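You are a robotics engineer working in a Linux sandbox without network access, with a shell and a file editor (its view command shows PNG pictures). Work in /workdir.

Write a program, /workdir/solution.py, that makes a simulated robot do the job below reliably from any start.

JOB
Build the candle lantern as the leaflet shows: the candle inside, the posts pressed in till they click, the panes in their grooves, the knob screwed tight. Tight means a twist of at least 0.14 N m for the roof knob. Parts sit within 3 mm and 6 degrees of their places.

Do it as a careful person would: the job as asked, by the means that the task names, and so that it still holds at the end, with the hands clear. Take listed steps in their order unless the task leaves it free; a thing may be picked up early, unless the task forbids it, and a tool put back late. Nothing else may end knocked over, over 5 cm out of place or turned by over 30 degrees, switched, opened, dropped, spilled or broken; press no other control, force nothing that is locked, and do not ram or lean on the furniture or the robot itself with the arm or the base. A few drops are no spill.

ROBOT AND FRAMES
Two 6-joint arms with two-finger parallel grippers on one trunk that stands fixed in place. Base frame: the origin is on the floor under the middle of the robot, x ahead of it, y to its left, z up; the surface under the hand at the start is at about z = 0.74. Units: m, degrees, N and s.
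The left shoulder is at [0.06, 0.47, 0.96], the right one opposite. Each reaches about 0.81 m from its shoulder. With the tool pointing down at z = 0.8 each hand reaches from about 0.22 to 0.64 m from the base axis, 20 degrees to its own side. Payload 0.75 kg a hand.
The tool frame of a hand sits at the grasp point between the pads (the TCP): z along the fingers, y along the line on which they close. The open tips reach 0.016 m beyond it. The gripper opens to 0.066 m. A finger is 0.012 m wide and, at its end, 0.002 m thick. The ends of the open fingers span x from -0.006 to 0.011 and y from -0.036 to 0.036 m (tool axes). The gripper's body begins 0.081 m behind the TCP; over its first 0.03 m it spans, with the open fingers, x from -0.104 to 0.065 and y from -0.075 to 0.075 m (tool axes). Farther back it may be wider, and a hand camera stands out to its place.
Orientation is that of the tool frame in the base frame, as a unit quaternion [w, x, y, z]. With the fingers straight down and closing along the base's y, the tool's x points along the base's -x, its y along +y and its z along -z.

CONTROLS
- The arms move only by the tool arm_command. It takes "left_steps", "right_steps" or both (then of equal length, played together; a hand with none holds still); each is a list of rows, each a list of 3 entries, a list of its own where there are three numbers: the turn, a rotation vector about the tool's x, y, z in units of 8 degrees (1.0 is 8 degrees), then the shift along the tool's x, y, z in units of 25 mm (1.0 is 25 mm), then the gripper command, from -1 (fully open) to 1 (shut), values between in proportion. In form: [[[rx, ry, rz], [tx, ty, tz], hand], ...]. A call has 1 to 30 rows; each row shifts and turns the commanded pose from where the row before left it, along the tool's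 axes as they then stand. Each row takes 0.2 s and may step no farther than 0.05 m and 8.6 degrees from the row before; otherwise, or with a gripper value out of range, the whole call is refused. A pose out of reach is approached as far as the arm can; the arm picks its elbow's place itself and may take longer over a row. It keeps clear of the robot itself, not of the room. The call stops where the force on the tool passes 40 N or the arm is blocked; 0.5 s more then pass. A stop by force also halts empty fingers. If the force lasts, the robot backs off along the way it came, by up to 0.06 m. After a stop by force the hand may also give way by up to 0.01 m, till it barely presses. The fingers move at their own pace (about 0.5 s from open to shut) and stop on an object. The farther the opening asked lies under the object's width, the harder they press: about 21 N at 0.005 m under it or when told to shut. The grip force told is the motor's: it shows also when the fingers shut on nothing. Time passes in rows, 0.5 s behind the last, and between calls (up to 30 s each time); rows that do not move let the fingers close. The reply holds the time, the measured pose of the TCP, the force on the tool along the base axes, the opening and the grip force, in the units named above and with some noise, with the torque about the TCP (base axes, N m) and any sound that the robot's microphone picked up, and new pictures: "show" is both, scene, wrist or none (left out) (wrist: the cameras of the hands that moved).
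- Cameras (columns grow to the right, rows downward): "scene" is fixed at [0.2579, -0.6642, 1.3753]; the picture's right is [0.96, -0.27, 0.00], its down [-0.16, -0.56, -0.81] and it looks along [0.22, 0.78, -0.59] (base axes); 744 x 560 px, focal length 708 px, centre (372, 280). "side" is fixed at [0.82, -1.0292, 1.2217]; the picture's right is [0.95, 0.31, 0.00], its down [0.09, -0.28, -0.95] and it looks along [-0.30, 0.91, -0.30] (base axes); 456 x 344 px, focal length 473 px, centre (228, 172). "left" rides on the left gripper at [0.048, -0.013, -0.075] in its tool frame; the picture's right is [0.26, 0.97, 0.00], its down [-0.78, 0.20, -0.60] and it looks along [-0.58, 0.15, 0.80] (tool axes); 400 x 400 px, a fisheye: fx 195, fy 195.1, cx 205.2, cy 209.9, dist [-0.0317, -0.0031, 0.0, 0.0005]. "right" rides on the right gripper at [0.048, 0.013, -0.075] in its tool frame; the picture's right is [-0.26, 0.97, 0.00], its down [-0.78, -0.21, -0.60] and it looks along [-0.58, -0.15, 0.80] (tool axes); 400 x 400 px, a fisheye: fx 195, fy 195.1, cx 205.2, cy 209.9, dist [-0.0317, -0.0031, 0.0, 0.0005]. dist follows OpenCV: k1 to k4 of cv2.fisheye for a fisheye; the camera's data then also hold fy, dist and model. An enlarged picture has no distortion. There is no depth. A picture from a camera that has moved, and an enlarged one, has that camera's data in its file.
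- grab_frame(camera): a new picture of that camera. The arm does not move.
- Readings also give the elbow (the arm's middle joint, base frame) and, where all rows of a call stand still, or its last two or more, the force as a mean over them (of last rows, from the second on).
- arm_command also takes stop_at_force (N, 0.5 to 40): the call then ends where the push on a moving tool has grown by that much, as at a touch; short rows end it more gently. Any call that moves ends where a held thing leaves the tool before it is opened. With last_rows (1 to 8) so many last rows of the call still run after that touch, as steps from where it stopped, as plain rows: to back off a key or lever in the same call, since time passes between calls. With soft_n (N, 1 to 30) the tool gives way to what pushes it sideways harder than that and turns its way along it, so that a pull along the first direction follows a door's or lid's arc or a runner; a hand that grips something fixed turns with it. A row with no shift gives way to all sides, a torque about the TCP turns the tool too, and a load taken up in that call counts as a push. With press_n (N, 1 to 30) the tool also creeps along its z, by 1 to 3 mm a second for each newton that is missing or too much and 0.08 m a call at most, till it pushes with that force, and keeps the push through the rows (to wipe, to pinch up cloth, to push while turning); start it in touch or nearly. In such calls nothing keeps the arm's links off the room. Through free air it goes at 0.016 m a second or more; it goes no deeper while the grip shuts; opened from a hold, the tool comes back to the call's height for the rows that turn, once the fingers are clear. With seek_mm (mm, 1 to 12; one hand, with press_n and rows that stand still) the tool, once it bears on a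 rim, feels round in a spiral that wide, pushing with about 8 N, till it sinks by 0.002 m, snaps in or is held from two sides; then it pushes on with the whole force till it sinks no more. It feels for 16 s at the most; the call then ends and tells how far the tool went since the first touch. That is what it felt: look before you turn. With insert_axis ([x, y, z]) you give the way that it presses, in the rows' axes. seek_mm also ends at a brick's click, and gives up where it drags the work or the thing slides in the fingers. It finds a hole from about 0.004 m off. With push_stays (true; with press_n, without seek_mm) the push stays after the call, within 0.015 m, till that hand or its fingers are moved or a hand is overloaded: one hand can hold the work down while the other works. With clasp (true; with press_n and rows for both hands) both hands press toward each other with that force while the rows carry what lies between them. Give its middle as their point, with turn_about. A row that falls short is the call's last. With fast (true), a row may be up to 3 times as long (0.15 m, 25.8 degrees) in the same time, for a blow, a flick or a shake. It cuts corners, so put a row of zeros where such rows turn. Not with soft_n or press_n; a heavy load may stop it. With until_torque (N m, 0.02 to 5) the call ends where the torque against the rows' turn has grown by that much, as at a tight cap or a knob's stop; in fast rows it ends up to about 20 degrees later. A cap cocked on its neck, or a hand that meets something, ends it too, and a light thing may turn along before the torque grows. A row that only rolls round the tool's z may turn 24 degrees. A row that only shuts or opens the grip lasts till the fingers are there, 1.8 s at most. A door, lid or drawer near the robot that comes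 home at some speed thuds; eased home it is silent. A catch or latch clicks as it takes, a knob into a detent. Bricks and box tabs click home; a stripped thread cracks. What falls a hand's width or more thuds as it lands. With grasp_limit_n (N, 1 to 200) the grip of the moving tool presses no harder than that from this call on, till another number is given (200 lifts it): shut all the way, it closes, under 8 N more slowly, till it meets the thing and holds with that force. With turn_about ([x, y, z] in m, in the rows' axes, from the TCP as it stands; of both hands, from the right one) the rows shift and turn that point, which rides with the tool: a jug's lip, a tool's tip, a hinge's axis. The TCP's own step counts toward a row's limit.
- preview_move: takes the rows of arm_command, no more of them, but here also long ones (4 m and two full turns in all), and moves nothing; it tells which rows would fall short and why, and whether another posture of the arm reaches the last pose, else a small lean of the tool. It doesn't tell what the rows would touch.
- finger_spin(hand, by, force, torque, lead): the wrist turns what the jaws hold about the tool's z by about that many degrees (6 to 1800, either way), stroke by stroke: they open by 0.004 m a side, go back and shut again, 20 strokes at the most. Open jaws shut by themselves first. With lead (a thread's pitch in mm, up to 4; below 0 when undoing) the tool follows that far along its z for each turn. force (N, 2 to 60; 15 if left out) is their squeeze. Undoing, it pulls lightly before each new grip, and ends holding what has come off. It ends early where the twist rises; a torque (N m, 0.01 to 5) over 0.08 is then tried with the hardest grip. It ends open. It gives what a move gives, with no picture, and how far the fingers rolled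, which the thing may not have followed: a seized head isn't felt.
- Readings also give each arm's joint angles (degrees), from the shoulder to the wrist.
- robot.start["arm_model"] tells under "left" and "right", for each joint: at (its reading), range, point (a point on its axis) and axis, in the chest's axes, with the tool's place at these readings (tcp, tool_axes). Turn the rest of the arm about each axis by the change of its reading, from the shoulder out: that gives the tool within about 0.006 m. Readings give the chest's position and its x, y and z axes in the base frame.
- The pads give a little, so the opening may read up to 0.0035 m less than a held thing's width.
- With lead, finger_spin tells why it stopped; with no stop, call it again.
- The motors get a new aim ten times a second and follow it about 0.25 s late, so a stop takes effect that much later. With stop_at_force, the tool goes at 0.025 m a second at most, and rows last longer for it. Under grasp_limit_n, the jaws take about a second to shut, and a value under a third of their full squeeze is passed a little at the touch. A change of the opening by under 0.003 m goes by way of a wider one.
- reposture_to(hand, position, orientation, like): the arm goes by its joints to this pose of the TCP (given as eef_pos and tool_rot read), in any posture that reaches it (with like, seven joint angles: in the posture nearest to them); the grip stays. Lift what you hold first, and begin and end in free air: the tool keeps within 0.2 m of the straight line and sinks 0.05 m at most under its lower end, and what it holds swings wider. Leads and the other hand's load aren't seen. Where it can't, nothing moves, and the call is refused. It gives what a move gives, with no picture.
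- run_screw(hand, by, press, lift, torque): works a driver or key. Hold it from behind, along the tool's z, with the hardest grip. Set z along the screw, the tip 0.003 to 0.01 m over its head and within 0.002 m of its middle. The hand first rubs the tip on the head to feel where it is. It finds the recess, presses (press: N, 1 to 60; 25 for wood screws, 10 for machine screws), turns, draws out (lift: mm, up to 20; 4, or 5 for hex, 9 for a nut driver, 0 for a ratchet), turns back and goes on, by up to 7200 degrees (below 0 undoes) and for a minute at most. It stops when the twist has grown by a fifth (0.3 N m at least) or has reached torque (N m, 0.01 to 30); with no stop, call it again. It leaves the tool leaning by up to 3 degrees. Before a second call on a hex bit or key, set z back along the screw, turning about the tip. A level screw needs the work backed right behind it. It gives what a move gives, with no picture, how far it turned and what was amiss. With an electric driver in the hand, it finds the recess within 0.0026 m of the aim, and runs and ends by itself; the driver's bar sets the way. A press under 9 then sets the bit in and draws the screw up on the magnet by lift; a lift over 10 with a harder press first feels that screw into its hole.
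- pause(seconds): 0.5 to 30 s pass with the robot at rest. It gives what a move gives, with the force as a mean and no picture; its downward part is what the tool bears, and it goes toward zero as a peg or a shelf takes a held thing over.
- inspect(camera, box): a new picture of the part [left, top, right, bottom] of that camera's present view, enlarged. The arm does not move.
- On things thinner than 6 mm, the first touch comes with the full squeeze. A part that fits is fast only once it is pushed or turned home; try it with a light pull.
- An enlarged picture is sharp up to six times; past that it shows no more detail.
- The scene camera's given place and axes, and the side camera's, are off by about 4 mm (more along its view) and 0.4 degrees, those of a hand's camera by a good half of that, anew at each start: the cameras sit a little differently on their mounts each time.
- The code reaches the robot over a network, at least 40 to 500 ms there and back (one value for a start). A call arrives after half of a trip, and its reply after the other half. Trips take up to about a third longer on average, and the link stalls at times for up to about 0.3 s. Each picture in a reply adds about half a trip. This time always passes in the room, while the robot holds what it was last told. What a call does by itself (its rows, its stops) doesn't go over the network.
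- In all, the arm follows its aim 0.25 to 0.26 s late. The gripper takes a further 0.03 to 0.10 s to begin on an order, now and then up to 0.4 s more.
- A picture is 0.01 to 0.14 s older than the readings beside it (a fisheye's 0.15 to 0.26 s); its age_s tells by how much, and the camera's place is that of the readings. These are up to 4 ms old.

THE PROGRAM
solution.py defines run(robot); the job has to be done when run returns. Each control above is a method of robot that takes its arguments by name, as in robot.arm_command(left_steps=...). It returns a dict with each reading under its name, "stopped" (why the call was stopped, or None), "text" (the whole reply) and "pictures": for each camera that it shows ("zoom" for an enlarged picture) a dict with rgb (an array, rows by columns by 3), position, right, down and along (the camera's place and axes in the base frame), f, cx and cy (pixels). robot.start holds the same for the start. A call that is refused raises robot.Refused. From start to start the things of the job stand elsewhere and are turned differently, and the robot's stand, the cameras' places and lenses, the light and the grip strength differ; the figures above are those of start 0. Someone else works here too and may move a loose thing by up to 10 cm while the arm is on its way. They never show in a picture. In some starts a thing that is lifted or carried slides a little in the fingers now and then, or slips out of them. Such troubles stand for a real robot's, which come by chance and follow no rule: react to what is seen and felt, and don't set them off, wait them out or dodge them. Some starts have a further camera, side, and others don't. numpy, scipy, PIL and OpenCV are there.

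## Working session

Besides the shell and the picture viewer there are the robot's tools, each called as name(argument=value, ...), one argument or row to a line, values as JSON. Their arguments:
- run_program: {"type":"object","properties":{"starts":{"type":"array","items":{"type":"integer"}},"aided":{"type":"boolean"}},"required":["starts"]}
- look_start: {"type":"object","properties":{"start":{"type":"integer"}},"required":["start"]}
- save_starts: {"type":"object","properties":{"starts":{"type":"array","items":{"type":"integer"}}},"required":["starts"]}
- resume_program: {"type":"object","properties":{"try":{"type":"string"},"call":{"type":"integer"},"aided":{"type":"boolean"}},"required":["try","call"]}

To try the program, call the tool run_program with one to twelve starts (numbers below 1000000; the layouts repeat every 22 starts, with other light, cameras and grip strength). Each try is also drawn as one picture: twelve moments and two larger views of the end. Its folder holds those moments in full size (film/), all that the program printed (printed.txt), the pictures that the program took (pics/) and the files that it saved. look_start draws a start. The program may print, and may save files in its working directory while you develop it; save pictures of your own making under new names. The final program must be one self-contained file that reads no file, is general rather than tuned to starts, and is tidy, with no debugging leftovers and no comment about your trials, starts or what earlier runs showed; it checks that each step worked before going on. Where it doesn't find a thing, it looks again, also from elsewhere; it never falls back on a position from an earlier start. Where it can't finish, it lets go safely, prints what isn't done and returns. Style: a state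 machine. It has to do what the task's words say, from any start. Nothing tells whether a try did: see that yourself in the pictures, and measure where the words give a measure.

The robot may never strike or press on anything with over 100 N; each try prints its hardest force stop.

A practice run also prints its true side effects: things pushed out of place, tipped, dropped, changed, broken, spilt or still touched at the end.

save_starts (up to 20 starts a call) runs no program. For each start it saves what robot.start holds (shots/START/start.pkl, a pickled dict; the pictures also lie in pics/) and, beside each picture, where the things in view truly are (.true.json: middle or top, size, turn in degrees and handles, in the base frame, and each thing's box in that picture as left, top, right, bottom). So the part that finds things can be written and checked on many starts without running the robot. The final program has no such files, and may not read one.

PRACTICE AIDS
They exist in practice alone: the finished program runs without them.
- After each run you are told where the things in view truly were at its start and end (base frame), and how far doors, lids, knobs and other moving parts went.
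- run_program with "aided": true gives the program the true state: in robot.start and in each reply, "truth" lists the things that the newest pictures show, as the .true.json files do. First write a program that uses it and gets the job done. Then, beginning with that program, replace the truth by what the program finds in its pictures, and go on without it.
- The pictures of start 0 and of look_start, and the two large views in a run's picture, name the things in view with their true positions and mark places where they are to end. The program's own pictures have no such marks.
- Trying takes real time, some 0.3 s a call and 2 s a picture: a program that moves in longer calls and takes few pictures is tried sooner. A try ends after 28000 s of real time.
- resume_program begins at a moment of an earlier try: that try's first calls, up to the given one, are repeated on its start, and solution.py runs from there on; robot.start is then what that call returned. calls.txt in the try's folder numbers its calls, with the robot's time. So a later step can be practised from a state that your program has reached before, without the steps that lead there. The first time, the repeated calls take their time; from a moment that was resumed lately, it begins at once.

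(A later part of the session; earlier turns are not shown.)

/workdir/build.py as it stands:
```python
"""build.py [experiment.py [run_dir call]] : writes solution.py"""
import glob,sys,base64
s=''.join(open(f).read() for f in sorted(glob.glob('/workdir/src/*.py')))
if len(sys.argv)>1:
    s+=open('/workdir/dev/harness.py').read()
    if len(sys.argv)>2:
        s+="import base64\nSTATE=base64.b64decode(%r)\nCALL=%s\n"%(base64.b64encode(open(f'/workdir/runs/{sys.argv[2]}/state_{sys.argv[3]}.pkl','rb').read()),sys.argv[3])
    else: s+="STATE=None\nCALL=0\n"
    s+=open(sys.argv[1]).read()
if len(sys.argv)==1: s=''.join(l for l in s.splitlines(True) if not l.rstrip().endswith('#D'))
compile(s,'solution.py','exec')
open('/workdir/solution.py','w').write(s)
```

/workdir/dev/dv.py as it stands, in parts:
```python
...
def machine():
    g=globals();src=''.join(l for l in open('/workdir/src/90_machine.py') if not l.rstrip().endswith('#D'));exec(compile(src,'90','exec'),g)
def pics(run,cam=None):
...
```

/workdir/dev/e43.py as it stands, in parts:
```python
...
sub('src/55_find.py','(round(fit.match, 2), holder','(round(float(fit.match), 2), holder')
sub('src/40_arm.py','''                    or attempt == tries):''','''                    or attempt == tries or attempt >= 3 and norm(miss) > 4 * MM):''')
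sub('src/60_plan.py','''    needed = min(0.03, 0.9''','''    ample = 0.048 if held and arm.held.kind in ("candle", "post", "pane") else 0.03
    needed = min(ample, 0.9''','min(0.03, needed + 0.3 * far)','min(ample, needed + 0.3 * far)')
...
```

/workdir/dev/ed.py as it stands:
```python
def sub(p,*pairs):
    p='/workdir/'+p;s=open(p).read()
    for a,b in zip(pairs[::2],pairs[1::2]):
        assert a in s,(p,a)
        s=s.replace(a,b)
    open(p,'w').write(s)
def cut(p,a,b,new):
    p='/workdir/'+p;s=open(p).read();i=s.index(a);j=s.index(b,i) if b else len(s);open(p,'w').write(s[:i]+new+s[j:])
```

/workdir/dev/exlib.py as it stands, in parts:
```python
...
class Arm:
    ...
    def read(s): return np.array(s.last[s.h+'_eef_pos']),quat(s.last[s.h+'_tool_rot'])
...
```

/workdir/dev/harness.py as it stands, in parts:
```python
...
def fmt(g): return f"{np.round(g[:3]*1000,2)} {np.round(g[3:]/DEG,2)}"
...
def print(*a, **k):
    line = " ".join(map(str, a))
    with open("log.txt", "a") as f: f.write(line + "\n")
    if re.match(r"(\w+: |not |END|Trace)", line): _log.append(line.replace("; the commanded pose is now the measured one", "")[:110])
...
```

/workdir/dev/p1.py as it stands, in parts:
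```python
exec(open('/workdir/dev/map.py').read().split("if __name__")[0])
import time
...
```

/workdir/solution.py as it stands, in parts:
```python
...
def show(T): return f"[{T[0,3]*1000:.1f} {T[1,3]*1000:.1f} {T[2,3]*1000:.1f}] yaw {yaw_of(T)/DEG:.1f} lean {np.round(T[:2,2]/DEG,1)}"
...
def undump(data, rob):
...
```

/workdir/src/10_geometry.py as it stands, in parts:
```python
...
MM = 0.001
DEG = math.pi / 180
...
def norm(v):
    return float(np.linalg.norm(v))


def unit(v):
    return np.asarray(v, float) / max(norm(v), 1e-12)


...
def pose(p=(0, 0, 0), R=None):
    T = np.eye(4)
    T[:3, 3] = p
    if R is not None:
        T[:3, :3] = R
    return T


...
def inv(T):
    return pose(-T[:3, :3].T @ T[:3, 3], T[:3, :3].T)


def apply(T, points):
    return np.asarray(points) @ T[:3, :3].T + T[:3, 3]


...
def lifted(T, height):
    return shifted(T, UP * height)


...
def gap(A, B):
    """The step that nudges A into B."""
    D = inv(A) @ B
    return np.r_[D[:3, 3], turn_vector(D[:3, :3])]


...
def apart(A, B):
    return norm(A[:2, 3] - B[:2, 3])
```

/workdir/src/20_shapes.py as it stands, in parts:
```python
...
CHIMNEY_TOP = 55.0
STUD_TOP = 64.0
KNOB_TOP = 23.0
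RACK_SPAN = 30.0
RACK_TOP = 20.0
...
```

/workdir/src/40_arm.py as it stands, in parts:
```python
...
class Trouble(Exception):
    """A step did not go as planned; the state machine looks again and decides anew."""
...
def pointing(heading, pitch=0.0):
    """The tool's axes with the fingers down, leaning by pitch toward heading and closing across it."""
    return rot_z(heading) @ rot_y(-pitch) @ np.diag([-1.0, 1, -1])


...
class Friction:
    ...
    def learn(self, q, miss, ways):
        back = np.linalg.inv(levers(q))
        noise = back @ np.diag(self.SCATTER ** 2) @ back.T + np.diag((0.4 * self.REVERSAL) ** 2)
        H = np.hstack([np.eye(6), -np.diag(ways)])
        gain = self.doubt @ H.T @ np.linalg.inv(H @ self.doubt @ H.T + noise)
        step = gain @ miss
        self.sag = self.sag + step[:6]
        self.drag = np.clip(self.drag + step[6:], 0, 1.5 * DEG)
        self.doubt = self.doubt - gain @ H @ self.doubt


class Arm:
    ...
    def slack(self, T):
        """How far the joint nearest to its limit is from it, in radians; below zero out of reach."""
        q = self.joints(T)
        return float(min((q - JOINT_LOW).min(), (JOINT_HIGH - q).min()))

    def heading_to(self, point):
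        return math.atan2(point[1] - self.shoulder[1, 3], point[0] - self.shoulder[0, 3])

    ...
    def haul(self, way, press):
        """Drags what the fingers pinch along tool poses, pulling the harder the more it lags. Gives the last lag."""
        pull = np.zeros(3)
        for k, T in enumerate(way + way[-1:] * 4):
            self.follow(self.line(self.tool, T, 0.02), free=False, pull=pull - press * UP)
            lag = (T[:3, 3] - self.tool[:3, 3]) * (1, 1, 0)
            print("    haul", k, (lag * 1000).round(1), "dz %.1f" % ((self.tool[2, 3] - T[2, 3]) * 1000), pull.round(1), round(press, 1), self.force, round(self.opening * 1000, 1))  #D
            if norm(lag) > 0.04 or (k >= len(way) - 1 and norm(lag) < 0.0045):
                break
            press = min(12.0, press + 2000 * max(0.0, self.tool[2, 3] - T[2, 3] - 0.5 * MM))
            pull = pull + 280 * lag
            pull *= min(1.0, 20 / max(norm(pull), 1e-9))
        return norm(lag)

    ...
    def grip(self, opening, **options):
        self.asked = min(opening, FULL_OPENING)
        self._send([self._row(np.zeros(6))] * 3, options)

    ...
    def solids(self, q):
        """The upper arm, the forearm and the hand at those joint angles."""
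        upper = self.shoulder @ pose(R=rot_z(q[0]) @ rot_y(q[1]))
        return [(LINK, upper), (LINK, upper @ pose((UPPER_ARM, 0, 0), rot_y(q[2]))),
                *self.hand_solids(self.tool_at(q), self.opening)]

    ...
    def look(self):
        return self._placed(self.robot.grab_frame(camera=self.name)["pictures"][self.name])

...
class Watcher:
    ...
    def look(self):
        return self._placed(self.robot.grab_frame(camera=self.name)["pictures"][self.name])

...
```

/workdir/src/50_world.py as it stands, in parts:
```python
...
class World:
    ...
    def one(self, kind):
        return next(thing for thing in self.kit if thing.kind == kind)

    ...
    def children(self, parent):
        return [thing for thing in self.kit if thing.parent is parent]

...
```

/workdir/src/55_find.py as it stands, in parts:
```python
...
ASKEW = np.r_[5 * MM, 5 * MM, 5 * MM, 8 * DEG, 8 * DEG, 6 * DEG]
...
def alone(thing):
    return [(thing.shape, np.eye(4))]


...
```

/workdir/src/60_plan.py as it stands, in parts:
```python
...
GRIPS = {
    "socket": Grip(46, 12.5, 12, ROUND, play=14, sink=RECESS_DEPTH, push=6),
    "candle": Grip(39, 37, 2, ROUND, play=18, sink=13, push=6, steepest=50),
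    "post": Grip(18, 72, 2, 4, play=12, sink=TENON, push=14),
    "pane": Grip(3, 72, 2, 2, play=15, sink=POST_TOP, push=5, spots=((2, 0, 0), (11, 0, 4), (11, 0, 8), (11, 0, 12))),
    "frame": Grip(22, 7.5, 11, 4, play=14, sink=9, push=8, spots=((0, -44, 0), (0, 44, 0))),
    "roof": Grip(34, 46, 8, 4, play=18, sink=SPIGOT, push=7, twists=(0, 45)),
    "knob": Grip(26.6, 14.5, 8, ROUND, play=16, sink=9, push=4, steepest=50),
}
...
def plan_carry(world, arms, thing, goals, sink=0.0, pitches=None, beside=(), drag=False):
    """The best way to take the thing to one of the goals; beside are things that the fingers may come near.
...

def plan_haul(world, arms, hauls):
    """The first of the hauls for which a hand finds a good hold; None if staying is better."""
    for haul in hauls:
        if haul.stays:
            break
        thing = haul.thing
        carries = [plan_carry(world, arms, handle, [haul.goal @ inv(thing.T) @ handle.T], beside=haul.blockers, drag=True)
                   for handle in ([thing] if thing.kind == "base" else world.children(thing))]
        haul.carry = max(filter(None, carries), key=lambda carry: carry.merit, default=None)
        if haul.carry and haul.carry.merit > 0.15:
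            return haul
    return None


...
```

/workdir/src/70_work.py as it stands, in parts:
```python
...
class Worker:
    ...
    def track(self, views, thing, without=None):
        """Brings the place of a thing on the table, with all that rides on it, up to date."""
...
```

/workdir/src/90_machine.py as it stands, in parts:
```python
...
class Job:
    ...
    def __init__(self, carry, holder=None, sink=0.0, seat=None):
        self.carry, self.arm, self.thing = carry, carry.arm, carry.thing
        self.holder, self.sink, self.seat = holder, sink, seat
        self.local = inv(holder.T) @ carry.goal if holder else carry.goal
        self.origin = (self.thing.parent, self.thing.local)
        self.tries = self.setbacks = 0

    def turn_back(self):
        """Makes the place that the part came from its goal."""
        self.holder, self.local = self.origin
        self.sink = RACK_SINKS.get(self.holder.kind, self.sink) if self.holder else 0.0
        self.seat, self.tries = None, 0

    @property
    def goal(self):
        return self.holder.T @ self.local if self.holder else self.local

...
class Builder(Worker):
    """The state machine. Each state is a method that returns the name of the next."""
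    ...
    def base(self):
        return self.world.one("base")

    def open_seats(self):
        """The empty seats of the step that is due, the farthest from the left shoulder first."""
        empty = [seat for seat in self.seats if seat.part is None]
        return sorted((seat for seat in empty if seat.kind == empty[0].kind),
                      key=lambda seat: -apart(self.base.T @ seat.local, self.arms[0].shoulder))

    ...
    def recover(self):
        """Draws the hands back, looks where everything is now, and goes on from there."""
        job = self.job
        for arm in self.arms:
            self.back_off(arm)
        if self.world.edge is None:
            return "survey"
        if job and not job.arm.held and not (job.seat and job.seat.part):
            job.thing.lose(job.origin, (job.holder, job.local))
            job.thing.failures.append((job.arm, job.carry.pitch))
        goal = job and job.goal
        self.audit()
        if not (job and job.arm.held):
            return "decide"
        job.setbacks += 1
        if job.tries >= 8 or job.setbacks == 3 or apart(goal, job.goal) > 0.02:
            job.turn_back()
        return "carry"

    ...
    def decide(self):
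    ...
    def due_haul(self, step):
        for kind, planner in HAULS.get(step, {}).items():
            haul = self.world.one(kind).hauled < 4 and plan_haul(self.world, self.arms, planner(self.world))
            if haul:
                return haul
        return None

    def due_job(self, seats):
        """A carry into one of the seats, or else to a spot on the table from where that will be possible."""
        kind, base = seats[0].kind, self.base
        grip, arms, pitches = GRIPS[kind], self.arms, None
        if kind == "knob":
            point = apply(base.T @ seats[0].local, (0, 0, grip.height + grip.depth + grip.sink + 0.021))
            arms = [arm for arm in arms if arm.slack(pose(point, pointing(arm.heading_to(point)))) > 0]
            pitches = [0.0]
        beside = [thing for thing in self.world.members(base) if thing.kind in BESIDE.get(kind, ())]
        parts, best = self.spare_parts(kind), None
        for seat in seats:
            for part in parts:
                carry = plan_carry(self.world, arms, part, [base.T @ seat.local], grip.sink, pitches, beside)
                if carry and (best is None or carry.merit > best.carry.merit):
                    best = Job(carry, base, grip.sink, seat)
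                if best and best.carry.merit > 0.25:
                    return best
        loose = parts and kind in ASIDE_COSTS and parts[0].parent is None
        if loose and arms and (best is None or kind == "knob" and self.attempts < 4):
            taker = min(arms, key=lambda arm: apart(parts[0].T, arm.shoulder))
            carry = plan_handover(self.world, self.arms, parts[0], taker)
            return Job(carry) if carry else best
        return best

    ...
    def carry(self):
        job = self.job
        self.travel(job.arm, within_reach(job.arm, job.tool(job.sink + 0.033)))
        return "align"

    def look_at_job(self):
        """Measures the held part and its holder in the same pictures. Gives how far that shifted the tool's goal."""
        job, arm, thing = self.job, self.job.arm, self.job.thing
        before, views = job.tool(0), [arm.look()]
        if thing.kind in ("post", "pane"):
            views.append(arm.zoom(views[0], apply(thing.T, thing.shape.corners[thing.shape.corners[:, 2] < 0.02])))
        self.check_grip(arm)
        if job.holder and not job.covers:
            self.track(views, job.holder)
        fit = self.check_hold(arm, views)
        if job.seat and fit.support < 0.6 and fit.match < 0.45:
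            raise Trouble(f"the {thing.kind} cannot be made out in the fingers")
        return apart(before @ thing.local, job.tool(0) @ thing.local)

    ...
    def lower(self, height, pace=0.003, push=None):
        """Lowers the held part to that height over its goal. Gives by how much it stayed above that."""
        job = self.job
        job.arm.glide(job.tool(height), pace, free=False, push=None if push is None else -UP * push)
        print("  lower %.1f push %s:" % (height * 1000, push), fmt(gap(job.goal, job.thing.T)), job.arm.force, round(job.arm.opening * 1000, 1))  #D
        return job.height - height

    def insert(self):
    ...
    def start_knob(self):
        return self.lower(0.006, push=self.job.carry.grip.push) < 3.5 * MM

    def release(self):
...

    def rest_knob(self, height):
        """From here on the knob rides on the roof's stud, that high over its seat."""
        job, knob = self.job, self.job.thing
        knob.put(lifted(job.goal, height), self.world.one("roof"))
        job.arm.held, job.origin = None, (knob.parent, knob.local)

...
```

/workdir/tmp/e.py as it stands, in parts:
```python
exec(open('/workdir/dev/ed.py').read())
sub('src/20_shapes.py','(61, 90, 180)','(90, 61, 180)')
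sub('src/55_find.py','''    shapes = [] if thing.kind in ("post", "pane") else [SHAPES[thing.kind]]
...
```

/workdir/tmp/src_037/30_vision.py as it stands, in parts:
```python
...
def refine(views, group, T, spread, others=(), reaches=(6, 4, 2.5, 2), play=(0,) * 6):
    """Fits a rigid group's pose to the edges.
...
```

```bash
cd /workdir && cp -r src tmp/src_043 && cat > tmp/e1.py <<'EOF'
import sys; sys.path.insert(0,'/workdir/dev')
from ed import *
sub('src/90_machine.py',
'''        self.tries = self.setbacks = 0

''','''        self.tries = self.setbacks = 0
        self.threading = False

''',
'''        self.seat, self.tries = None, 0
''','''        self.seat, self.tries, self.threading = None, 0, False
''',
'''            return "survey"
        if job and not job.arm.held''','''            return "survey"
        if job and job.arm.held and job.threading and self.roof_hangs():
            return "carry"
        if job and not job.arm.held''',
'''        job.setbacks += 1
        if job.tries >= 8 or job.setbacks == 3 or apart(goal, job.goal) > 0.02:
''','''        job.setbacks, job.threading = job.setbacks + 1, False
        if job.tries >= 8 or job.setbacks == 3 or apart(goal, job.goal) > 0.02 or job.seat not in (None, *self.open_seats()):
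''',
'''self.world.one(kind).hauled < 4''','''self.world.one(kind).hauled < 5''',
'''        if kind == "knob":
            point = apply(base.T @ seats[0].local, (0, 0, grip.height + grip.depth + grip.sink + 0.021))
            arms = [arm for arm in arms if arm.slack(pose(point, pointing(arm.heading_to(point)))) > 0]
            pitches = [0.0]
''','''        if kind == "knob":
            arms, pitches = self.screwing_arms(base.T @ seats[0].local), [0.0]
''',
'''    def due_job(self, seats):
''','''    def screwing_arms(self, goal):
        """The arms that can stand upright over the knob's place; at first only those that do so with ease."""
        point = apply(goal, (0, 0, GRIPS["knob"].height + GRIPS["knob"].depth + 0.03))
        slacks = [arm.slack(pose(point, pointing(arm.heading_to(point)))) for arm in self.arms]
        least = np.clip(max(slacks) / 2, 0, 10 * DEG) if self.attempts < 5 else 0
        return [arm for arm, slack in zip(self.arms, slacks) if slack > least]

    def due_job(self, seats):
''',
'''        """Measures the held part and its holder in the same pictures. Gives how far that shifted the tool's goal."""
''','''        """Measures the held part and its holder in the same pictures. Gives how far that shifted the tool's goal.

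        Near its stud the knob may catch the thread and draw the roof along, so the lantern is measured only before.
        """
''',
'''        if job.holder and not job.covers:
            self.track(views, job.holder)
        fit = self.check_hold''','''        if job.holder and not job.covers and not job.threading:
            self.track(views, job.holder)
            job.threading = thing.kind == "knob"
        fit = self.check_hold''',
'''        return self.lower(0.006, push=self.job.carry.grip.push) < 3.5 * MM
''','''        return self.lower(THREAD * MM, push=self.job.carry.grip.push) < 3.5 * MM
''',
'''    def rest_knob(self, height):
''','''    def roof_hangs(self):
        """Whether the held knob has drawn the roof up with it."""
        job, roof = self.job, self.world.one("roof")
        T = job.thing.T @ inv(lifted(job.goal, THREAD * MM)) @ roof.T
        fit = refine([job.arm.look()], alone(roof), T, ASKEW, self.world.solids([roof]))
        print("  hangs?", round(fit.support, 2), round(fit.match, 2), fit.count, fmt(gap(T, fit.T)))  #D
        return fit.support > 0.7 and apart(fit.T, T) < 0.01 and abs(fit.T[2, 3] - T[2, 3]) < 0.01

    def rest_knob(self, height):
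''')
sub('src/20_shapes.py','STUD_TOP = 64.0\n','STUD_TOP = 64.0\nTHREAD = 6.0\n')
sub('src/40_arm.py','0, 1.5 * DEG)','0, 2 * DEG)','norm(lag) > 0.04 or','norm(lag) > 0.033 or')
sub('src/60_plan.py','play=16, sink=9, push=4','play=16, sink=12, push=4',
'''def plan_haul(world, arms, hauls):
''','''def pull_share(arm, way):
    """How much of the way leads toward the shoulder. The soft arm pulls far better than it pushes sideways."""
    steps = np.diff(way[:, :2], axis=0)
    inward = sum(step @ unit(arm.shoulder[:2, 3] - place) for step, place in zip(steps, way[:, :2]))
    return inward / max(0.05, np.linalg.norm(steps, axis=1).sum())


def plan_haul(world, arms, hauls):
''',
'''        carries = [plan_carry(world, arms, handle, [haul.goal @ inv(thing.T) @ handle.T], beside=haul.blockers, drag=True)
                   for handle in ([thing] if thing.kind == "base" else world.children(thing))]
        haul.carry = max(filter(None, carries), key=lambda carry: carry.merit, default=None)
        if haul.carry and haul.carry.merit > 0.15:
            return haul
''','''        carries = [plan_carry(world, [arm], handle, [haul.goal @ inv(thing.T) @ handle.T], beside=haul.blockers, drag=True)
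                   for arm in arms for handle in ([thing] if thing.kind == "base" else world.children(thing))]
        haul.carry = max((carry for carry in carries if carry and carry.merit > 0.15), default=None,
                         key=lambda carry: carry.merit + (thing.kind == "base") * 1.5 * pull_share(carry.arm, haul.way))
        if haul.carry:
            return haul
''')
EOF
python3 tmp/e1.py && grep -n "def apart" -A4 src/10_geometry.py; cat dev/p1.py | head -60
```

```text
111:def apart(A, B):
112-    return norm(A[:2, 3] - B[:2, 3])
exec(open('/workdir/dev/map.py').read().split("if __name__")[0])
import time
ims=[]
def tr_of(W):
    d={}
    for t in W.things: d.setdefault(t.kind,[]).append(t.T)
    return d
for s in range(int(sys.argv[1]),20,2):
    r=FakeRobot(s);arms=[Arm(r,'left'),Arm(r,'right')];W=world_from(truth(s));base=W.one('base');t0=time.time();log=[];paths=[]
    for it in range(10):
        h=next(filter(None,(plan_haul(W,arms,f(W)) for f in (post_rack_hauls,base_hauls,pane_rack_hauls))),None)
        if h is None: break
        if h.blockers:
            t=h.blockers[0];c=plan_aside(W,arms,t,h);log.append(f"aside {t.kind} "+(f"{c.merit:.2f}{c.arm.name[0]}" if c else "NONE"))
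            if not c: break
            paths.append(np.array([t.T[:2,3],c.goal[:2,3]]));t.put(c.goal)
        else:
            log.append(f"{h.thing.kind} {np.round((h.way[-1]-h.way[0])/(MM,MM,DEG)).astype(int).tolist()} {h.carry.merit:.2f}{h.carry.arm.name[0]}".replace(', ',','));h.thing.put(h.goal);paths.append(h.way[:,:2])
    t1=time.time()
    im=mapim(tr_of(W),str(s))
    for p in paths: cv2.polylines(im,[np.array([px(q) for q in p])],False,(255,0,0),2)
    ims.append(im);ms=[]
    S=[('socket',upright(0,0,.02)),('candle',upright(0,0,.023))]+sorted([('post',upright(.044*a,.044*b,.024)) for a,b in CORNERS],key=lambda s:-apart(base.T@s[1],arms[0].shoulder))+sorted([('pane',spun(np.eye(4),k*math.pi/2)@upright(0,.044,.024)) for k in range(4)],key=lambda s:-apart(base.T@s[1],arms[0].shoulder))+[('frame',upright(0,0,.126)),('roof',upright(0,0,.131))]
    for k,l in S:
        t=min([t for t in W.all(k) if t.parent is not base],key=lambda t:apart(t.T,arms[0].shoulder))
        bs={'socket':[base],'candle':[base]+W.all('socket'),'frame':W.all('post')+W.all('pane'),'roof':W.all('frame')}.get(k,[])
        c=plan_carry(W,arms,t,[base.T@l],GRIPS[k].sink,beside=[b for b in bs if b.root is base]);ms.append(f"{min(c.merit,.99):.2f}"[2:]+(f"(p{lean_of(c.grasp@np.diag([1,-1,-1,1.]))/DEG:.0f},z{c.grasp[2,3]*1000:.0f},x{abs(c.grasp[0,3])*1000:.0f})" if k in("pane","candle") else "") if c else k+"!");t.put(base.T@l,base)
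    t=W.one('knob');fin=min(arms,key=lambda a:apart(base.T,a.shoulder))
    for hop in range(4):
        c=plan_carry(W,[fin],t,[base.T@upright(0,0,.186)],.009,[0.],W.all('roof'))
        if c and c.merit>.2: ms.append(f"K{c.merit:.2f}{c.arm.name[0]}");break
        c=plan_handover(W,arms,t,fin)
        if not c: ms.append('knob!');break
        ms.append(f"hop{c.merit:.2f}{c.arm.name[0]}");t.put(c.goal)
    print(s,'; '.join(log),'|',' '.join(ms),f"{t1-t0:.0f}s",flush=True)
montage(ims,'tmp/a.png',5)
```

```bash
cd /workdir && python3 - <<'EOF'
import sys; sys.path.insert(0,'/workdir/dev')
from ed import *
sub('src/90_machine.py','fit.support > 0.7 and apart(fit.T, T) < 0.01 and abs(fit.T[2, 3] - T[2, 3]) < 0.01','fit.support > 0.7 and norm(gap(T, fit.T)[:3]) < 0.01')
EOF
python3 build.py dev/y2.py && cat > dev/o1.py <<'EOF'
"""offline: o1.py run call ... -> what decide() does"""
import sys,os
os.makedirs('/tmp/o1',exist_ok=True); os.chdir('/tmp/o1')
exec(open('/workdir/solution.py').read())
import builtins
print=builtins.print
def load(run,call): return undump(open(f'/workdir/runs/{run}/state_{call}.pkl','rb').read(),None)
if __name__=="__main__":
  for a in sys.argv[1:]:
    run,call=a.split(':'); w=load(run,call)
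    try: st=w.decide()
    except Trouble as e: print(a,e); continue
    if st=='drag': h=w.haul; print(a,st,h.thing.kind,(h.way[-1]-h.way[0])/(MM,MM,DEG),h.carry.arm.name,round(h.carry.merit,2),round(pull_share(h.carry.arm,h.way),2),show(h.goal))
    else: j=w.job; print(a,st,j.thing.kind,j.arm.name,round(j.carry.merit,2),bool(j.seat),show(j.thing.T),'->',show(j.goal))
EOF
grep "== state" runs/043_start109/log.txt | sed -n 5,14p; python3 dev/o1.py 043_start87:117 043_start87:169 043_start87:208 043_start108:505 043_start108:523
```

```text
== state 99 decide t=283.3 cpu=130
== state 118 decide t=317.1 cpu=133
== state 150 recover t=367.6 cpu=135
== state 170 decide t=410.8 cpu=137
== state 187 recover t=437.2 cpu=138
== state 208 decide t=488.6 cpu=139
== state 222 recover t=516.4 cpu=141
== state 242 decide t=556.8 cpu=142
== state 255 recover t=584.2 cpu=144
== state 276 decide t=630.8 cpu=150
043_start87:117 drag base [-249.1994  146.2332    0.    ] right 0.38 0.24 [380.0 60.0 740.0] yaw 76.0 lean [0. 0.]
043_start87:169 drag base [-104.2671  102.3492   15.    ] left 0.56 0.94 [370.0 50.0 740.0] yaw 87.8 lean [0. 0.]
043_start87:208 drag base [-68.1904  93.1971  15.    ] left 0.69 1.0 [370.0 50.0 740.0] yaw 90.2 lean [0. 0.]
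043_start108:505 fetch knob right 0.15 False [609.5 -4.2 740.0] yaw 37.3 lean [0. 0.] -> [509.5 -26.5 740.0] yaw 57.3 lean [0. 0.]
043_start108:523 fetch knob right 0.55 False [532.3 -165.8 740.0] yaw 57.3 lean [0. 0.] -> [509.5 -26.5 740.0] yaw 57.3 lean [0. 0.]
```

```bash
cd /workdir && cat > dev/y4.py <<'EOF'
def RESUME(w):
    done = []
    old = Builder.start_knob
    def start_knob(self):
        ok = old(self)
        if len(done) == 0:
            done.append(1); return False
        if len(done) == 1:
            done.append(1); raise Trouble("TEST hook")
        return ok
    Builder.start_knob = start_knob
    return "decide"
EOF
python3 build.py dev/y4.py 043_start108 505; grep -n "^505\|^ *505\|#505" runs/043_start108/calls.txt | head; sed -n 1,3p runs/043_start108/calls.txt
```

```text
505:505 1043.0 s grab_frame
1 0.1 s grab_frame
2 0.4 s inspect
3 3.4 s arm_command
```

resume_program(
  try="043_start108",
  call=505,
)

```text
start 108: the program ran to its end; ended at 1435 s after 195 calls; force stops 0; side effects: none; picture: runs/044_start108/film.png
truly, at the start (base frame, m): lantern base middle [0.497, 0.022, 0.752], turned 105.0 degrees; candle socket middle [0.346, -0.041, 0.748], turned 33.0 degrees; red pillar candle middle [0.356, 0.037, 0.771], turned 129.0 degrees; amber glass pane middle [0.488, 0.193, 0.796], turned -82.0 degrees; amber glass pane middle [0.531, 0.199, 0.796], turned -82.0 degrees; amber glass pane middle [0.57, 0.205, 0.796], turned -82.0 degrees; amber glass pane middle [0.607, 0.21, 0.796], turned -82.0 degrees; top frame middle [0.409, -0.184, 0.746], turned 35.0 degrees; lantern roof middle [0.587, -0.158, 0.772], turned -48.0 degrees; lantern post middle [0.323, 0.203, 0.809], turned -93.0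 degrees; lantern post middle [0.32, 0.143, 0.809], turned -93.0 degrees; lantern post middle [0.383, 0.201, 0.809], turned -93.0 degrees; lantern post middle [0.38, 0.141, 0.809], turned -93.0 degrees; roof knob middle [0.614, 0.0, 0.751], turned 70.0 degrees; post rack middle [0.352, 0.172, 0.75], turned -93.0 degrees; pane rack middle [0.549, 0.201, 0.752], turned -82.0 degrees
truly, at the end (base frame, m): lantern base middle [0.343, 0.013, 0.752], turned 86.0 degrees; candle socket middle [0.344, 0.013, 0.768], turned -24.0 degrees; red pillar candle middle [0.344, 0.013, 0.794], turned 36.0 degrees; amber glass pane middle [0.339, -0.03, 0.814], turned -4.0 degrees; amber glass pane middle [0.387, 0.01, 0.814], turned -94.0 degrees; amber glass pane middle [0.3, 0.016, 0.814], turned -94.0 degrees; amber glass pane middle [0.347, 0.057, 0.814], turned -4.0 degrees; top frame middle [0.343, 0.014, 0.872], turned 86.0 degrees; lantern roof middle [0.342, 0.015, 0.903], turned -4.0 degrees; lantern post middle [0.384, -0.034, 0.814], turned 176.0 degrees; lantern post middle [0.296, -0.027, 0.814], turned -94.0 degrees; lantern post middle [0.39, 0.054, 0.814], turned -94.0 degrees; lantern post middle [0.303, 0.06, 0.814], turned 176.0 degrees; roof knob middle [0.342, 0.015, 0.938], turned -124.0 degrees; blue t-shirt middle [0.528, -0.8, 0.742], its own corners (two of the hem, then the upper outer ends) [[0.297, -0.967, 0.742], [0.297, -0.634, 0.742], [0.643, -0.548, 0.743], [0.643, -1.052, 0.743]], the middle of its top edge [0.731, -0.8, 0.742], 100% lying open; post rack middle [0.348, 0.174, 0.75], turned -92.0 degrees
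retry: knob 1
insert: TEST hook
align: the knob does not come to rest over its place
END filled 13 calls 700 t 1434.9 cpu 5
```

```bash
cd /workdir && grep -v "^  review\|other" runs/044_start108/log.txt | cut -c1-180 | head -150
```

```text
== state 505 decide t=1043.0 cpu=1
-- fetch #505 t=1043.0
  plan knob table 0.15 right [605.1 -11.1 761.3] yaw 57.3 lean [23.7 36.9] -> [507.7 -34.4 761.3] yaw 77.3 lean [ 9.6 42.8]
  track knob 0.89 0.59 110 [0.77 1.41 0.  ] [ 0. -0.  0.]
    settle 2 [-0.6  0.2 -0.5] [ 37. -12.  38.  45.  20. -59.] [-0.11  1.08 -0.66 -0.59  0.39  0.91] [-4.9 -2.9  2. ]
  pinch knob miss [-0.6  0.2 -0.5] opening 25.8
  hold 0.92 0.57 82 [-0.58  0.19 -0.24] [-0.01 -0.06  0.  ] 25.8
-- carry #513 t=1058.6
-- align #514 t=1063.1
  hold 0.89 0.52 85 [-0.31  0.06 -0.31] [ 0.  -0.2 -0. ] 25.8
    settle 2 [ 1.4 -0.5 -1.4] [  36.  -26.   66.   75.   29. -106.] [ 0.02  1.   -0.13 -0.43  0.05  0.6 ] [-1.5 -2.2 -0.8]
-- insert #517 t=1066.8
  lower 0.0 push 4: [ 1.89 -0.2   0.37] [-0.02 -0.35 -0.29] [-3.7 -3.2  5.3] 25.8
-- release #518 t=1069.5
  track knob 0.92 0.63 110 [2.87 0.32 0.03] [-0. -0.  0.]
== state 522 decide t=1074.3 cpu=2
-- fetch #522 t=1074.3
  plan knob table 0.32 left [510.1 -18.8 760.6] yaw -82.7 lean [  4.7 -36.5] -> [528.8 298.6 760.6] yaw -82.7 lean [  4.7 -36.5]
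  track knob 0.92 0.55 106 [-0.62 -1.09 -0.04] [ 0.  0. -0.]
    settle 2 [-2.6  1.4 -1.6] [-40. -14.  39. -39.  42.  72.] [-0.17  1.89 -1.75  0.33  0.79 -0.55] [ 7.8 -5.9 -1.5]
    settle 3 [-1.3  0.5  0.9] [-40. -15.  39. -39.  42.  72.] [-0.15  2.01 -1.91  0.4   0.76 -0.67] [ 9.1 -7.  -0.9]
  pinch knob miss [-1.3  0.5  0.9] opening 26.0
  hold 0.92 0.45 96 [-0.89  0.07 -0.21] [-0.01  0.03  0.01] 26.0
-- carry #533 t=1100.5
-- align #534 t=1106.4
  hold 0.89 0.39 96 [-0.69 -0.08 -0.7 ] [ 0.01  0.11 -0.01] 26.0
-- insert #536 t=1108.7
  lower 0.0 push 4: [-0.54 -0.55  0.57] [ 0.06 -0.07  0.2 ] [-10.   2.   8.] 26.0
-- release #537 t=1111.2
  track knob 0.82 0.53 105 [-0.21 -0.22  0.  ] [-0.  0. -0.]
== state 541 decide t=1116.1 cpu=2
-- fetch #541 t=1116.1
  plan knob seat 0.89 left [529.6 293.2 762.5] yaw 0.0 lean [0. 0.] -> [338.3 10.7 948.5] yaw 90.0 lean [0. 0.]
  track knob 0.92 0.76 105 [-0.15  0.29 -0.04] [-0.   -0.   -0.04]
    settle 2 [-1.2  0.9 -0.3] [-21. -34.  68.   2.  56.  26.] [-0.23  1.56 -1.08 -0.41  0.57  0.12] [ 0.  -0.4 -0.6]
    settle 3 [ 0.5  0.4 -0.2] [-21. -34.  68.   2.  56.  26.] [-0.25  1.55 -1.08 -0.43  0.62  0.09] [ 2.6 -0.6 -0.7]
  pinch knob miss [ 0.5  0.4 -0.2] opening 25.6
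  hold 0.89 0.53 90 [-0.7  -0.2   0.09] [-0.02 -0.17 -0.  ] 25.6
-- carry #550 t=1132.1
-- align #552 t=1142.9
  track base 0.96 0.67 243 [-0.57  0.35  0.03] [-0.02  0.02 -0.49]
  hold 0.92 0.52 91 [-1.67  0.55 -0.39] [-0.04 -0.2   0.  ] 25.6
    settle 2 [-0.7 -0.4 -0.4] [ -59.  -39.   36.    2.   93. -150.] [ 0.03  2.17 -1.06 -0.21  0.31  0.31] [ 2.4 -3.2 -2.2]
  hold 0.9 0.53 91 [-2.3   1.18 -0.57] [-0.04 -0.2   0.  ] 25.6
    settle 2 [ 0.3 -0.6 -0.5] [ -59.  -38.   35.    2.   93. -149.] [ 0.03  2.06 -1.16 -0.17  0.48  0.33] [-1.7  3.4 -3. ]
    settle 3 [-0.6  0.1 -1.4] [ -59.  -38.   35.    2.   93. -150.] [ 0.06  2.01 -1.19 -0.18  0.47  0.33] [-0.4  0.1 -2.5]
    settle 4 [ 0.1 -1.1  0.9] [ -59.  -38.   35.    2.   93. -150.] [ 0.07  2.04 -1.18 -0.18  0.56  0.33] [ 1.2 -1.5 -2.3]
    settle 5 [-0.4 -0.   0.1] [ -59.  -39.   36.    2.   93. -150.] [ 0.08  2.03 -1.15 -0.17  0.51  0.32] [-2.2  3.3 -2.8]
  aligned 0.89 [-0.39 -0.04  0.1 ] off [-0.38  0.06 17.9 ] [0.16 0.06 0.07]
-- insert #561 t=1154.6
  lower 6.0 push 4: [-0.37 -0.26  6.31] [ 0.07 -0.01  0.  ] [-2.7  3.   2.9] 25.6
retry: knob 1
-- align #563 t=1159.4
  hold 0.89 0.52 91 [-1.94  0.81 -0.55] [-0.04 -0.14  0.  ] 25.6
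  hold 0.89 0.52 91 [-1.76  0.94 -0.44] [-0.04 -0.13  0.  ] 25.6
    settle 2 [-0.5 -0.1 -0.6] [ -59.  -39.   36.    2.   93. -149.] [ 0.16  2.2  -1.15 -0.17  0.58  0.43] [-2.7  3.7 -5.4]
    settle 3 [-0.1 -0.7 -0.3] [ -59.  -39.   36.    2.   93. -149.] [ 0.18  2.18 -1.14 -0.19  0.62  0.47] [ 0.6 -0.6 -1.7]
    settle 4 [-0.2 -0.  -2. ] [ -59.  -38.   35.    2.   93. -149.] [ 0.19  2.13 -1.2  -0.2   0.68  0.5 ] [-3.8  6.9 -4.2]
  aligned 0.23 [-0.21 -0.04 -1.99] off [-0.21  0.01 19.99] [ 0.04 -0.07 -0.12]
-- insert #570 t=1167.6
  lower 6.0 push 4: [-0.09 -1.3   6.98] [ 0.14 -0.02  0.01] [-3.5  6.9 -5. ] 25.6
insert: TEST hook
== state 571 recover t=1170.5 cpu=3
  hangs? 0.97 0.69 158 [-0.66 -0.28  0.  ] [0.38 0.31 1.63]
-- carry #574 t=1174.0
-- align #575 t=1176.7
  hold 0.9 0.52 91 [-1.61  0.78 -0.6 ] [-0.04 -0.16  0.  ] 25.6
    settle 2 [-0.7 -0.1 -0.4] [ -59.  -38.   35.    2.   93. -149.] [ 0.33  2.33 -1.13 -0.15  0.4   0.41] [  8.3 -12.7   1.9]
  hold 0.9 0.51 91 [-1.28  0.73 -0.42] [-0.03 -0.16  0.  ] 25.6
    settle 2 [ 0.  -1.2 -3.3] [ -59.  -39.   36.    2.   93. -149.] [ 0.37  2.37 -1.05 -0.17  0.47  0.45] [ 3.3 -4.6 -1.5]
    settle 3 [ 0.4 -1.1 -1.1] [ -59.  -39.   36.    2.   93. -149.] [ 0.38  2.26 -0.96 -0.18  0.49  0.53] [-1.2  1.6 -4.4]
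    settle 4 [-0.1  1.3 -7.7] [ -59.  -39.   35.    2.   93. -149.] [ 0.37  2.05 -1.14 -0.22  0.56  0.55] [-1.3  2.4 -1.8]
  aligned 0.33 [-0.06  1.28 -7.67] off [ 0.27  1.25 25.67] [ 0.71  0.1  -0.13]
align: the knob does not come to rest over its place
== state 583 recover t=1186.8 cpu=3
  hangs? 0.95 0.69 156 [ 0.81  0.61 -2.91] [ 0.6  -0.1   1.81]
-- carry #586 t=1190.7
-- align #587 t=1193.8
  hold 0.92 0.53 91 [-1.61  0.64 -0.36] [-0.03 -0.15  0.  ] 25.6
    settle 2 [ 0.3 -0.8 -0.5] [ -59.  -39.   35.    2.   93. -149.] [ 0.34  1.97 -1.   -0.22  0.58  0.35] [-5.5  9.4 -6.7]
  hold 0.89 0.52 91 [-1.48  0.68 -0.54] [-0.04 -0.17  0.  ] 25.6
    settle 2 [ 0.8 -0.7 -0.9] [ -59.  -39.   36.    2.   93. -149.] [ 0.3   1.85 -1.09 -0.23  0.69  0.39] [-7.  11.  -6.4]
    settle 3 [-0.3  1.2 -0.5] [ -59.  -39.   36.    2.   93. -149.] [ 0.29  1.84 -1.16 -0.23  0.63  0.4 ] [ 4.3 -7.1  0.3]
    settle 4 [ 1.3 -1.   1.6] [ -59.  -39.   36.    2.   93. -150.] [ 0.28  1.88 -1.05 -0.24  0.68  0.41] [-6.2  9.8 -4.9]
    settle 5 [ 0.5  0.1 -1.3] [ -59.  -39.   36.    2.   93. -150.] [ 0.26  1.83 -1.08 -0.23  0.71  0.42] [-0.7  3.  -1.9]
  aligned 0.13 [ 0.47  0.08 -1.26] off [ 0.48 -0.04 19.26] [ 0.04  0.09 -0.1 ]
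-- insert #596 t=1205.0
  lower 6.0 push 4: [0.03 0.79 6.27] [ 0.2   0.05 -0.15] [ 1.1 -4.2  6.1] 25.6
-- screw #597 t=1207.9
  stroke False q5 159 0.04 [ 5.4 -9.   8.7] 25.6
  track base 0.92 0.66 190 [ 0.42 -1.21  0.18] [-0.02  0.03  0.42]
  knob 0.91 0.64 99 [-0.33 -0.01  5.62] [-0.14 -0.19 -0.  ]
    settle 2 [-0.4  0.2  0.8] [ -59.  -39.   38.    2.   90. -160.] [ 0.27  1.72 -1.05 -0.15  0.68  0.48] [-2.   3.7  0.1]
  centred [-0.4  0.2  0.8]
  stroke False q5 160 0.05 [ 1.2 -2.7  7.3] 26.2
  track base 0.95 0.66 192 [ 0.19 -0.15  0.2 ] [-0.02  0.03 -0.07]
  knob 0.9 0.64 100 [-0.39  0.02  5.17] [-0.18 -0.18 -0.  ]
    settle 2 [-0.4  0.6 -1.7] [ -59.  -39.   38.    2.   91. -160.] [ 0.29  1.65 -1.22 -0.14  0.57  0.49] [1.2 0.1 0.8]
    settle 3 [-0.1  0.4  0. ] [ -59.  -38.   38.    2.   91. -160.] [ 0.28  1.67 -1.24 -0.12  0.56  0.46] [-1.8  3.6 -1.5]
  centred [-0.1  0.4  0. ]
  stroke False q5 159 0.01 [-0.9  2.5  4.5] 26.3
  track base 0.96 0.66 192 [-0.45  0.02  0.2 ] [-0.03  0.02  0.15]
  knob 0.92 0.64 99 [-0.34  0.04  4.33] [-0.18 -0.17 -0.  ]
    settle 2 [-0.8  0.9  2.6] [ -59.  -38.   38.    2.   90. -160.] [ 0.29  1.73 -1.24 -0.14  0.56  0.46] [-3.9  5.6 -2.6]
    settle 3 [-0.1  0.5  2.2] [ -59.  -38.   38.    2.   90. -160.] [ 0.29  1.83 -1.23 -0.18  0.52  0.48] [ 3.4 -6.2  0.9]
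  centred [-0.1  0.5  2.2]
  stroke False q5 159 0.03 [-2.1  4.   2.7] 25.7
  track base 0.93 0.67 193 [-0.24  0.14  0.22] [-0.03  0.03 -0.27]
  knob 0.86 0.61 95 [-0.32 -0.09  3.11] [-0.09 -0.18 -0.  ]
  centred [-0.1  0.1 -0.3]
  stroke False q5 159 0.03 [ 0.4 -2.5  5.3] 26.3
  track base 0.96 0.66 198 [-0.41  0.3   0.15] [-0.03  0.02  0.01]
  knob 0.93 0.66 99 [-0.29 -0.05  2.01] [-0.12 -0.17 -0.  ]
    settle 2 [ 0.1  0.6 -0.1] [ -59.  -39.   39.    2.   90. -160.] [ 0.25  1.94 -1.32 -0.25  0.44  0.43] [ 0.8 -1.7  0.4]
  centred [ 0.1  0.6 -0.1]
  stroke False q5 159 0.06 [ 0.  -0.2  4.4] 25.9
  track base 0.93 0.65 198 [-0.4   0.42  0.16] [-0.02  0.03  0.5 ]
  knob 0.91 0.64 100 [-0.31  0.02  1.33] [-0.13 -0.15 -0.  ]
  centred [-0.3  0.   1.5]
   #658 arm_command: stopped in row 8 (left hand): the torque grew by the amount asked; the commanded pose is now the measured one
  stroke True q5 92 -0.14 [ 4.5 -7.8  3.9] 26.3
  track base 0.96 0.67 198 [-0.18  1.8   0.17] [-0.04  0.02 -0.21]
  knob 0.93 0.71 99 [-0.32 -0.05  0.67] [-0.12 -0.17 -0.  ]
    settle 2 [ 3.  -1.4 -4.4] [ -59.  -40.   41.    2.   89. -161.] [ 0.16  1.4  -1.07 -0.32  0.64 -0.24] [-3.4  4.9 -4.6]
    settle 3 [ 1.7  0.3 -4.3] [ -59.  -40.   41.    2.   89. -161.] [ 0.1   1.12 -1.08 -0.32  0.67 -0.42] [ 2.2 -3.7 -0.1]
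  centred [ 1.7  0.3 -4.3]
-- tighten #665 t=1359.6
  tighten idle 0.028 [0.0, 0.19, 0.21]
== state 677 decide t=1378.6 cpu=4
-- inspect #677 t=1378.6
  seek roof 0.69 800 [ 1.7   1.37 -0.04] [0.14 0.21 0.24]
-- clear #693 t=1417.6
-- report #700 t=1434.9
The lantern is built.
END filled 13 calls 700 t 1434.9 cpu 5
```

```bash
cd /workdir && python3 build.py dev/y2.py 043_start87 169
```

```text
(no output)
```

resume_program(
  try="043_start87",
  call=169,
)

```text
start 87: the program ran to its end; ended at 1339 s after 522 calls; force stops 0; side effects: none; picture: runs/045_start87/film.png
truly, at the start (base frame, m): lantern base middle [0.633, -0.087, 0.752], turned 166.0 degrees; candle socket middle [0.424, 0.13, 0.748], turned 162.0 degrees; red pillar candle middle [0.332, 0.039, 0.771], turned 107.0 degrees; amber glass pane middle [0.529, 0.279, 0.796], turned -98.0 degrees; amber glass pane middle [0.571, 0.273, 0.796], turned -98.0 degrees; amber glass pane middle [0.611, 0.267, 0.796], turned -98.0 degrees; amber glass pane middle [0.648, 0.262, 0.796], turned -98.0 degrees; top frame middle [0.455, -0.115, 0.746], turned -9.0 degrees; lantern roof middle [0.58, 0.095, 0.772], turned -111.0 degrees; lantern post middle [0.402, 0.311, 0.809], turned -116.0 degrees; lantern post middle [0.376, 0.257, 0.809], turned -116.0 degrees; lantern post middle [0.456, 0.285, 0.809], turned -116.0 degrees; lantern post middle [0.429, 0.231, 0.809], turned -116.0 degrees; roof knob middle [0.704, 0.235, 0.751], turned -3.0 degrees; post rack middle [0.416, 0.271, 0.75], turned -116.0 degrees; pane rack middle [0.59, 0.27, 0.752], turned -98.0 degrees
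truly, at the end (base frame, m): lantern base middle [0.362, 0.045, 0.752], turned 177.0 degrees; candle socket middle [0.363, 0.045, 0.768], turned -57.0 degrees; red pillar candle middle [0.363, 0.044, 0.794], turned 117.0 degrees; amber glass pane middle [0.36, 0.001, 0.814], turned -3.0 degrees; amber glass pane middle [0.406, 0.043, 0.814], turned -93.0 degrees; amber glass pane middle [0.319, 0.048, 0.814], turned -93.0 degrees; amber glass pane middle [0.364, 0.089, 0.814], turned -3.0 degrees; top frame middle [0.362, 0.045, 0.872], turned -3.0 degrees; lantern roof middle [0.362, 0.045, 0.903], turned 176.0 degrees; lantern post middle [0.404, -0.001, 0.814], turned 177.0 degrees; lantern post middle [0.316, 0.003, 0.814], turned 177.0 degrees; lantern post middle [0.409, 0.087, 0.814], turned -93.0 degrees; lantern post middle [0.321, 0.091, 0.814], turned 177.0 degrees; roof knob middle [0.362, 0.045, 0.938], turned 59.0 degrees; post rack middle [0.41, 0.274, 0.75], turned -116.0 degrees; blue t-shirt middle [0.578, -0.75, 0.742], its own corners (two of the hem, then the upper outer ends) [[0.347, -0.917, 0.742], [0.347, -0.584, 0.742], [0.693, -0.498, 0.743], [0.693, -1.002, 0.743]], the middle of its top edge [0.781, -0.75, 0.742], 100% lying open
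retry: pane 1
END filled 13 calls 691 t 1339.3 cpu 19
```

```bash
cd /workdir && python3 build.py dev/y2.py
```

```text
(no output)
```

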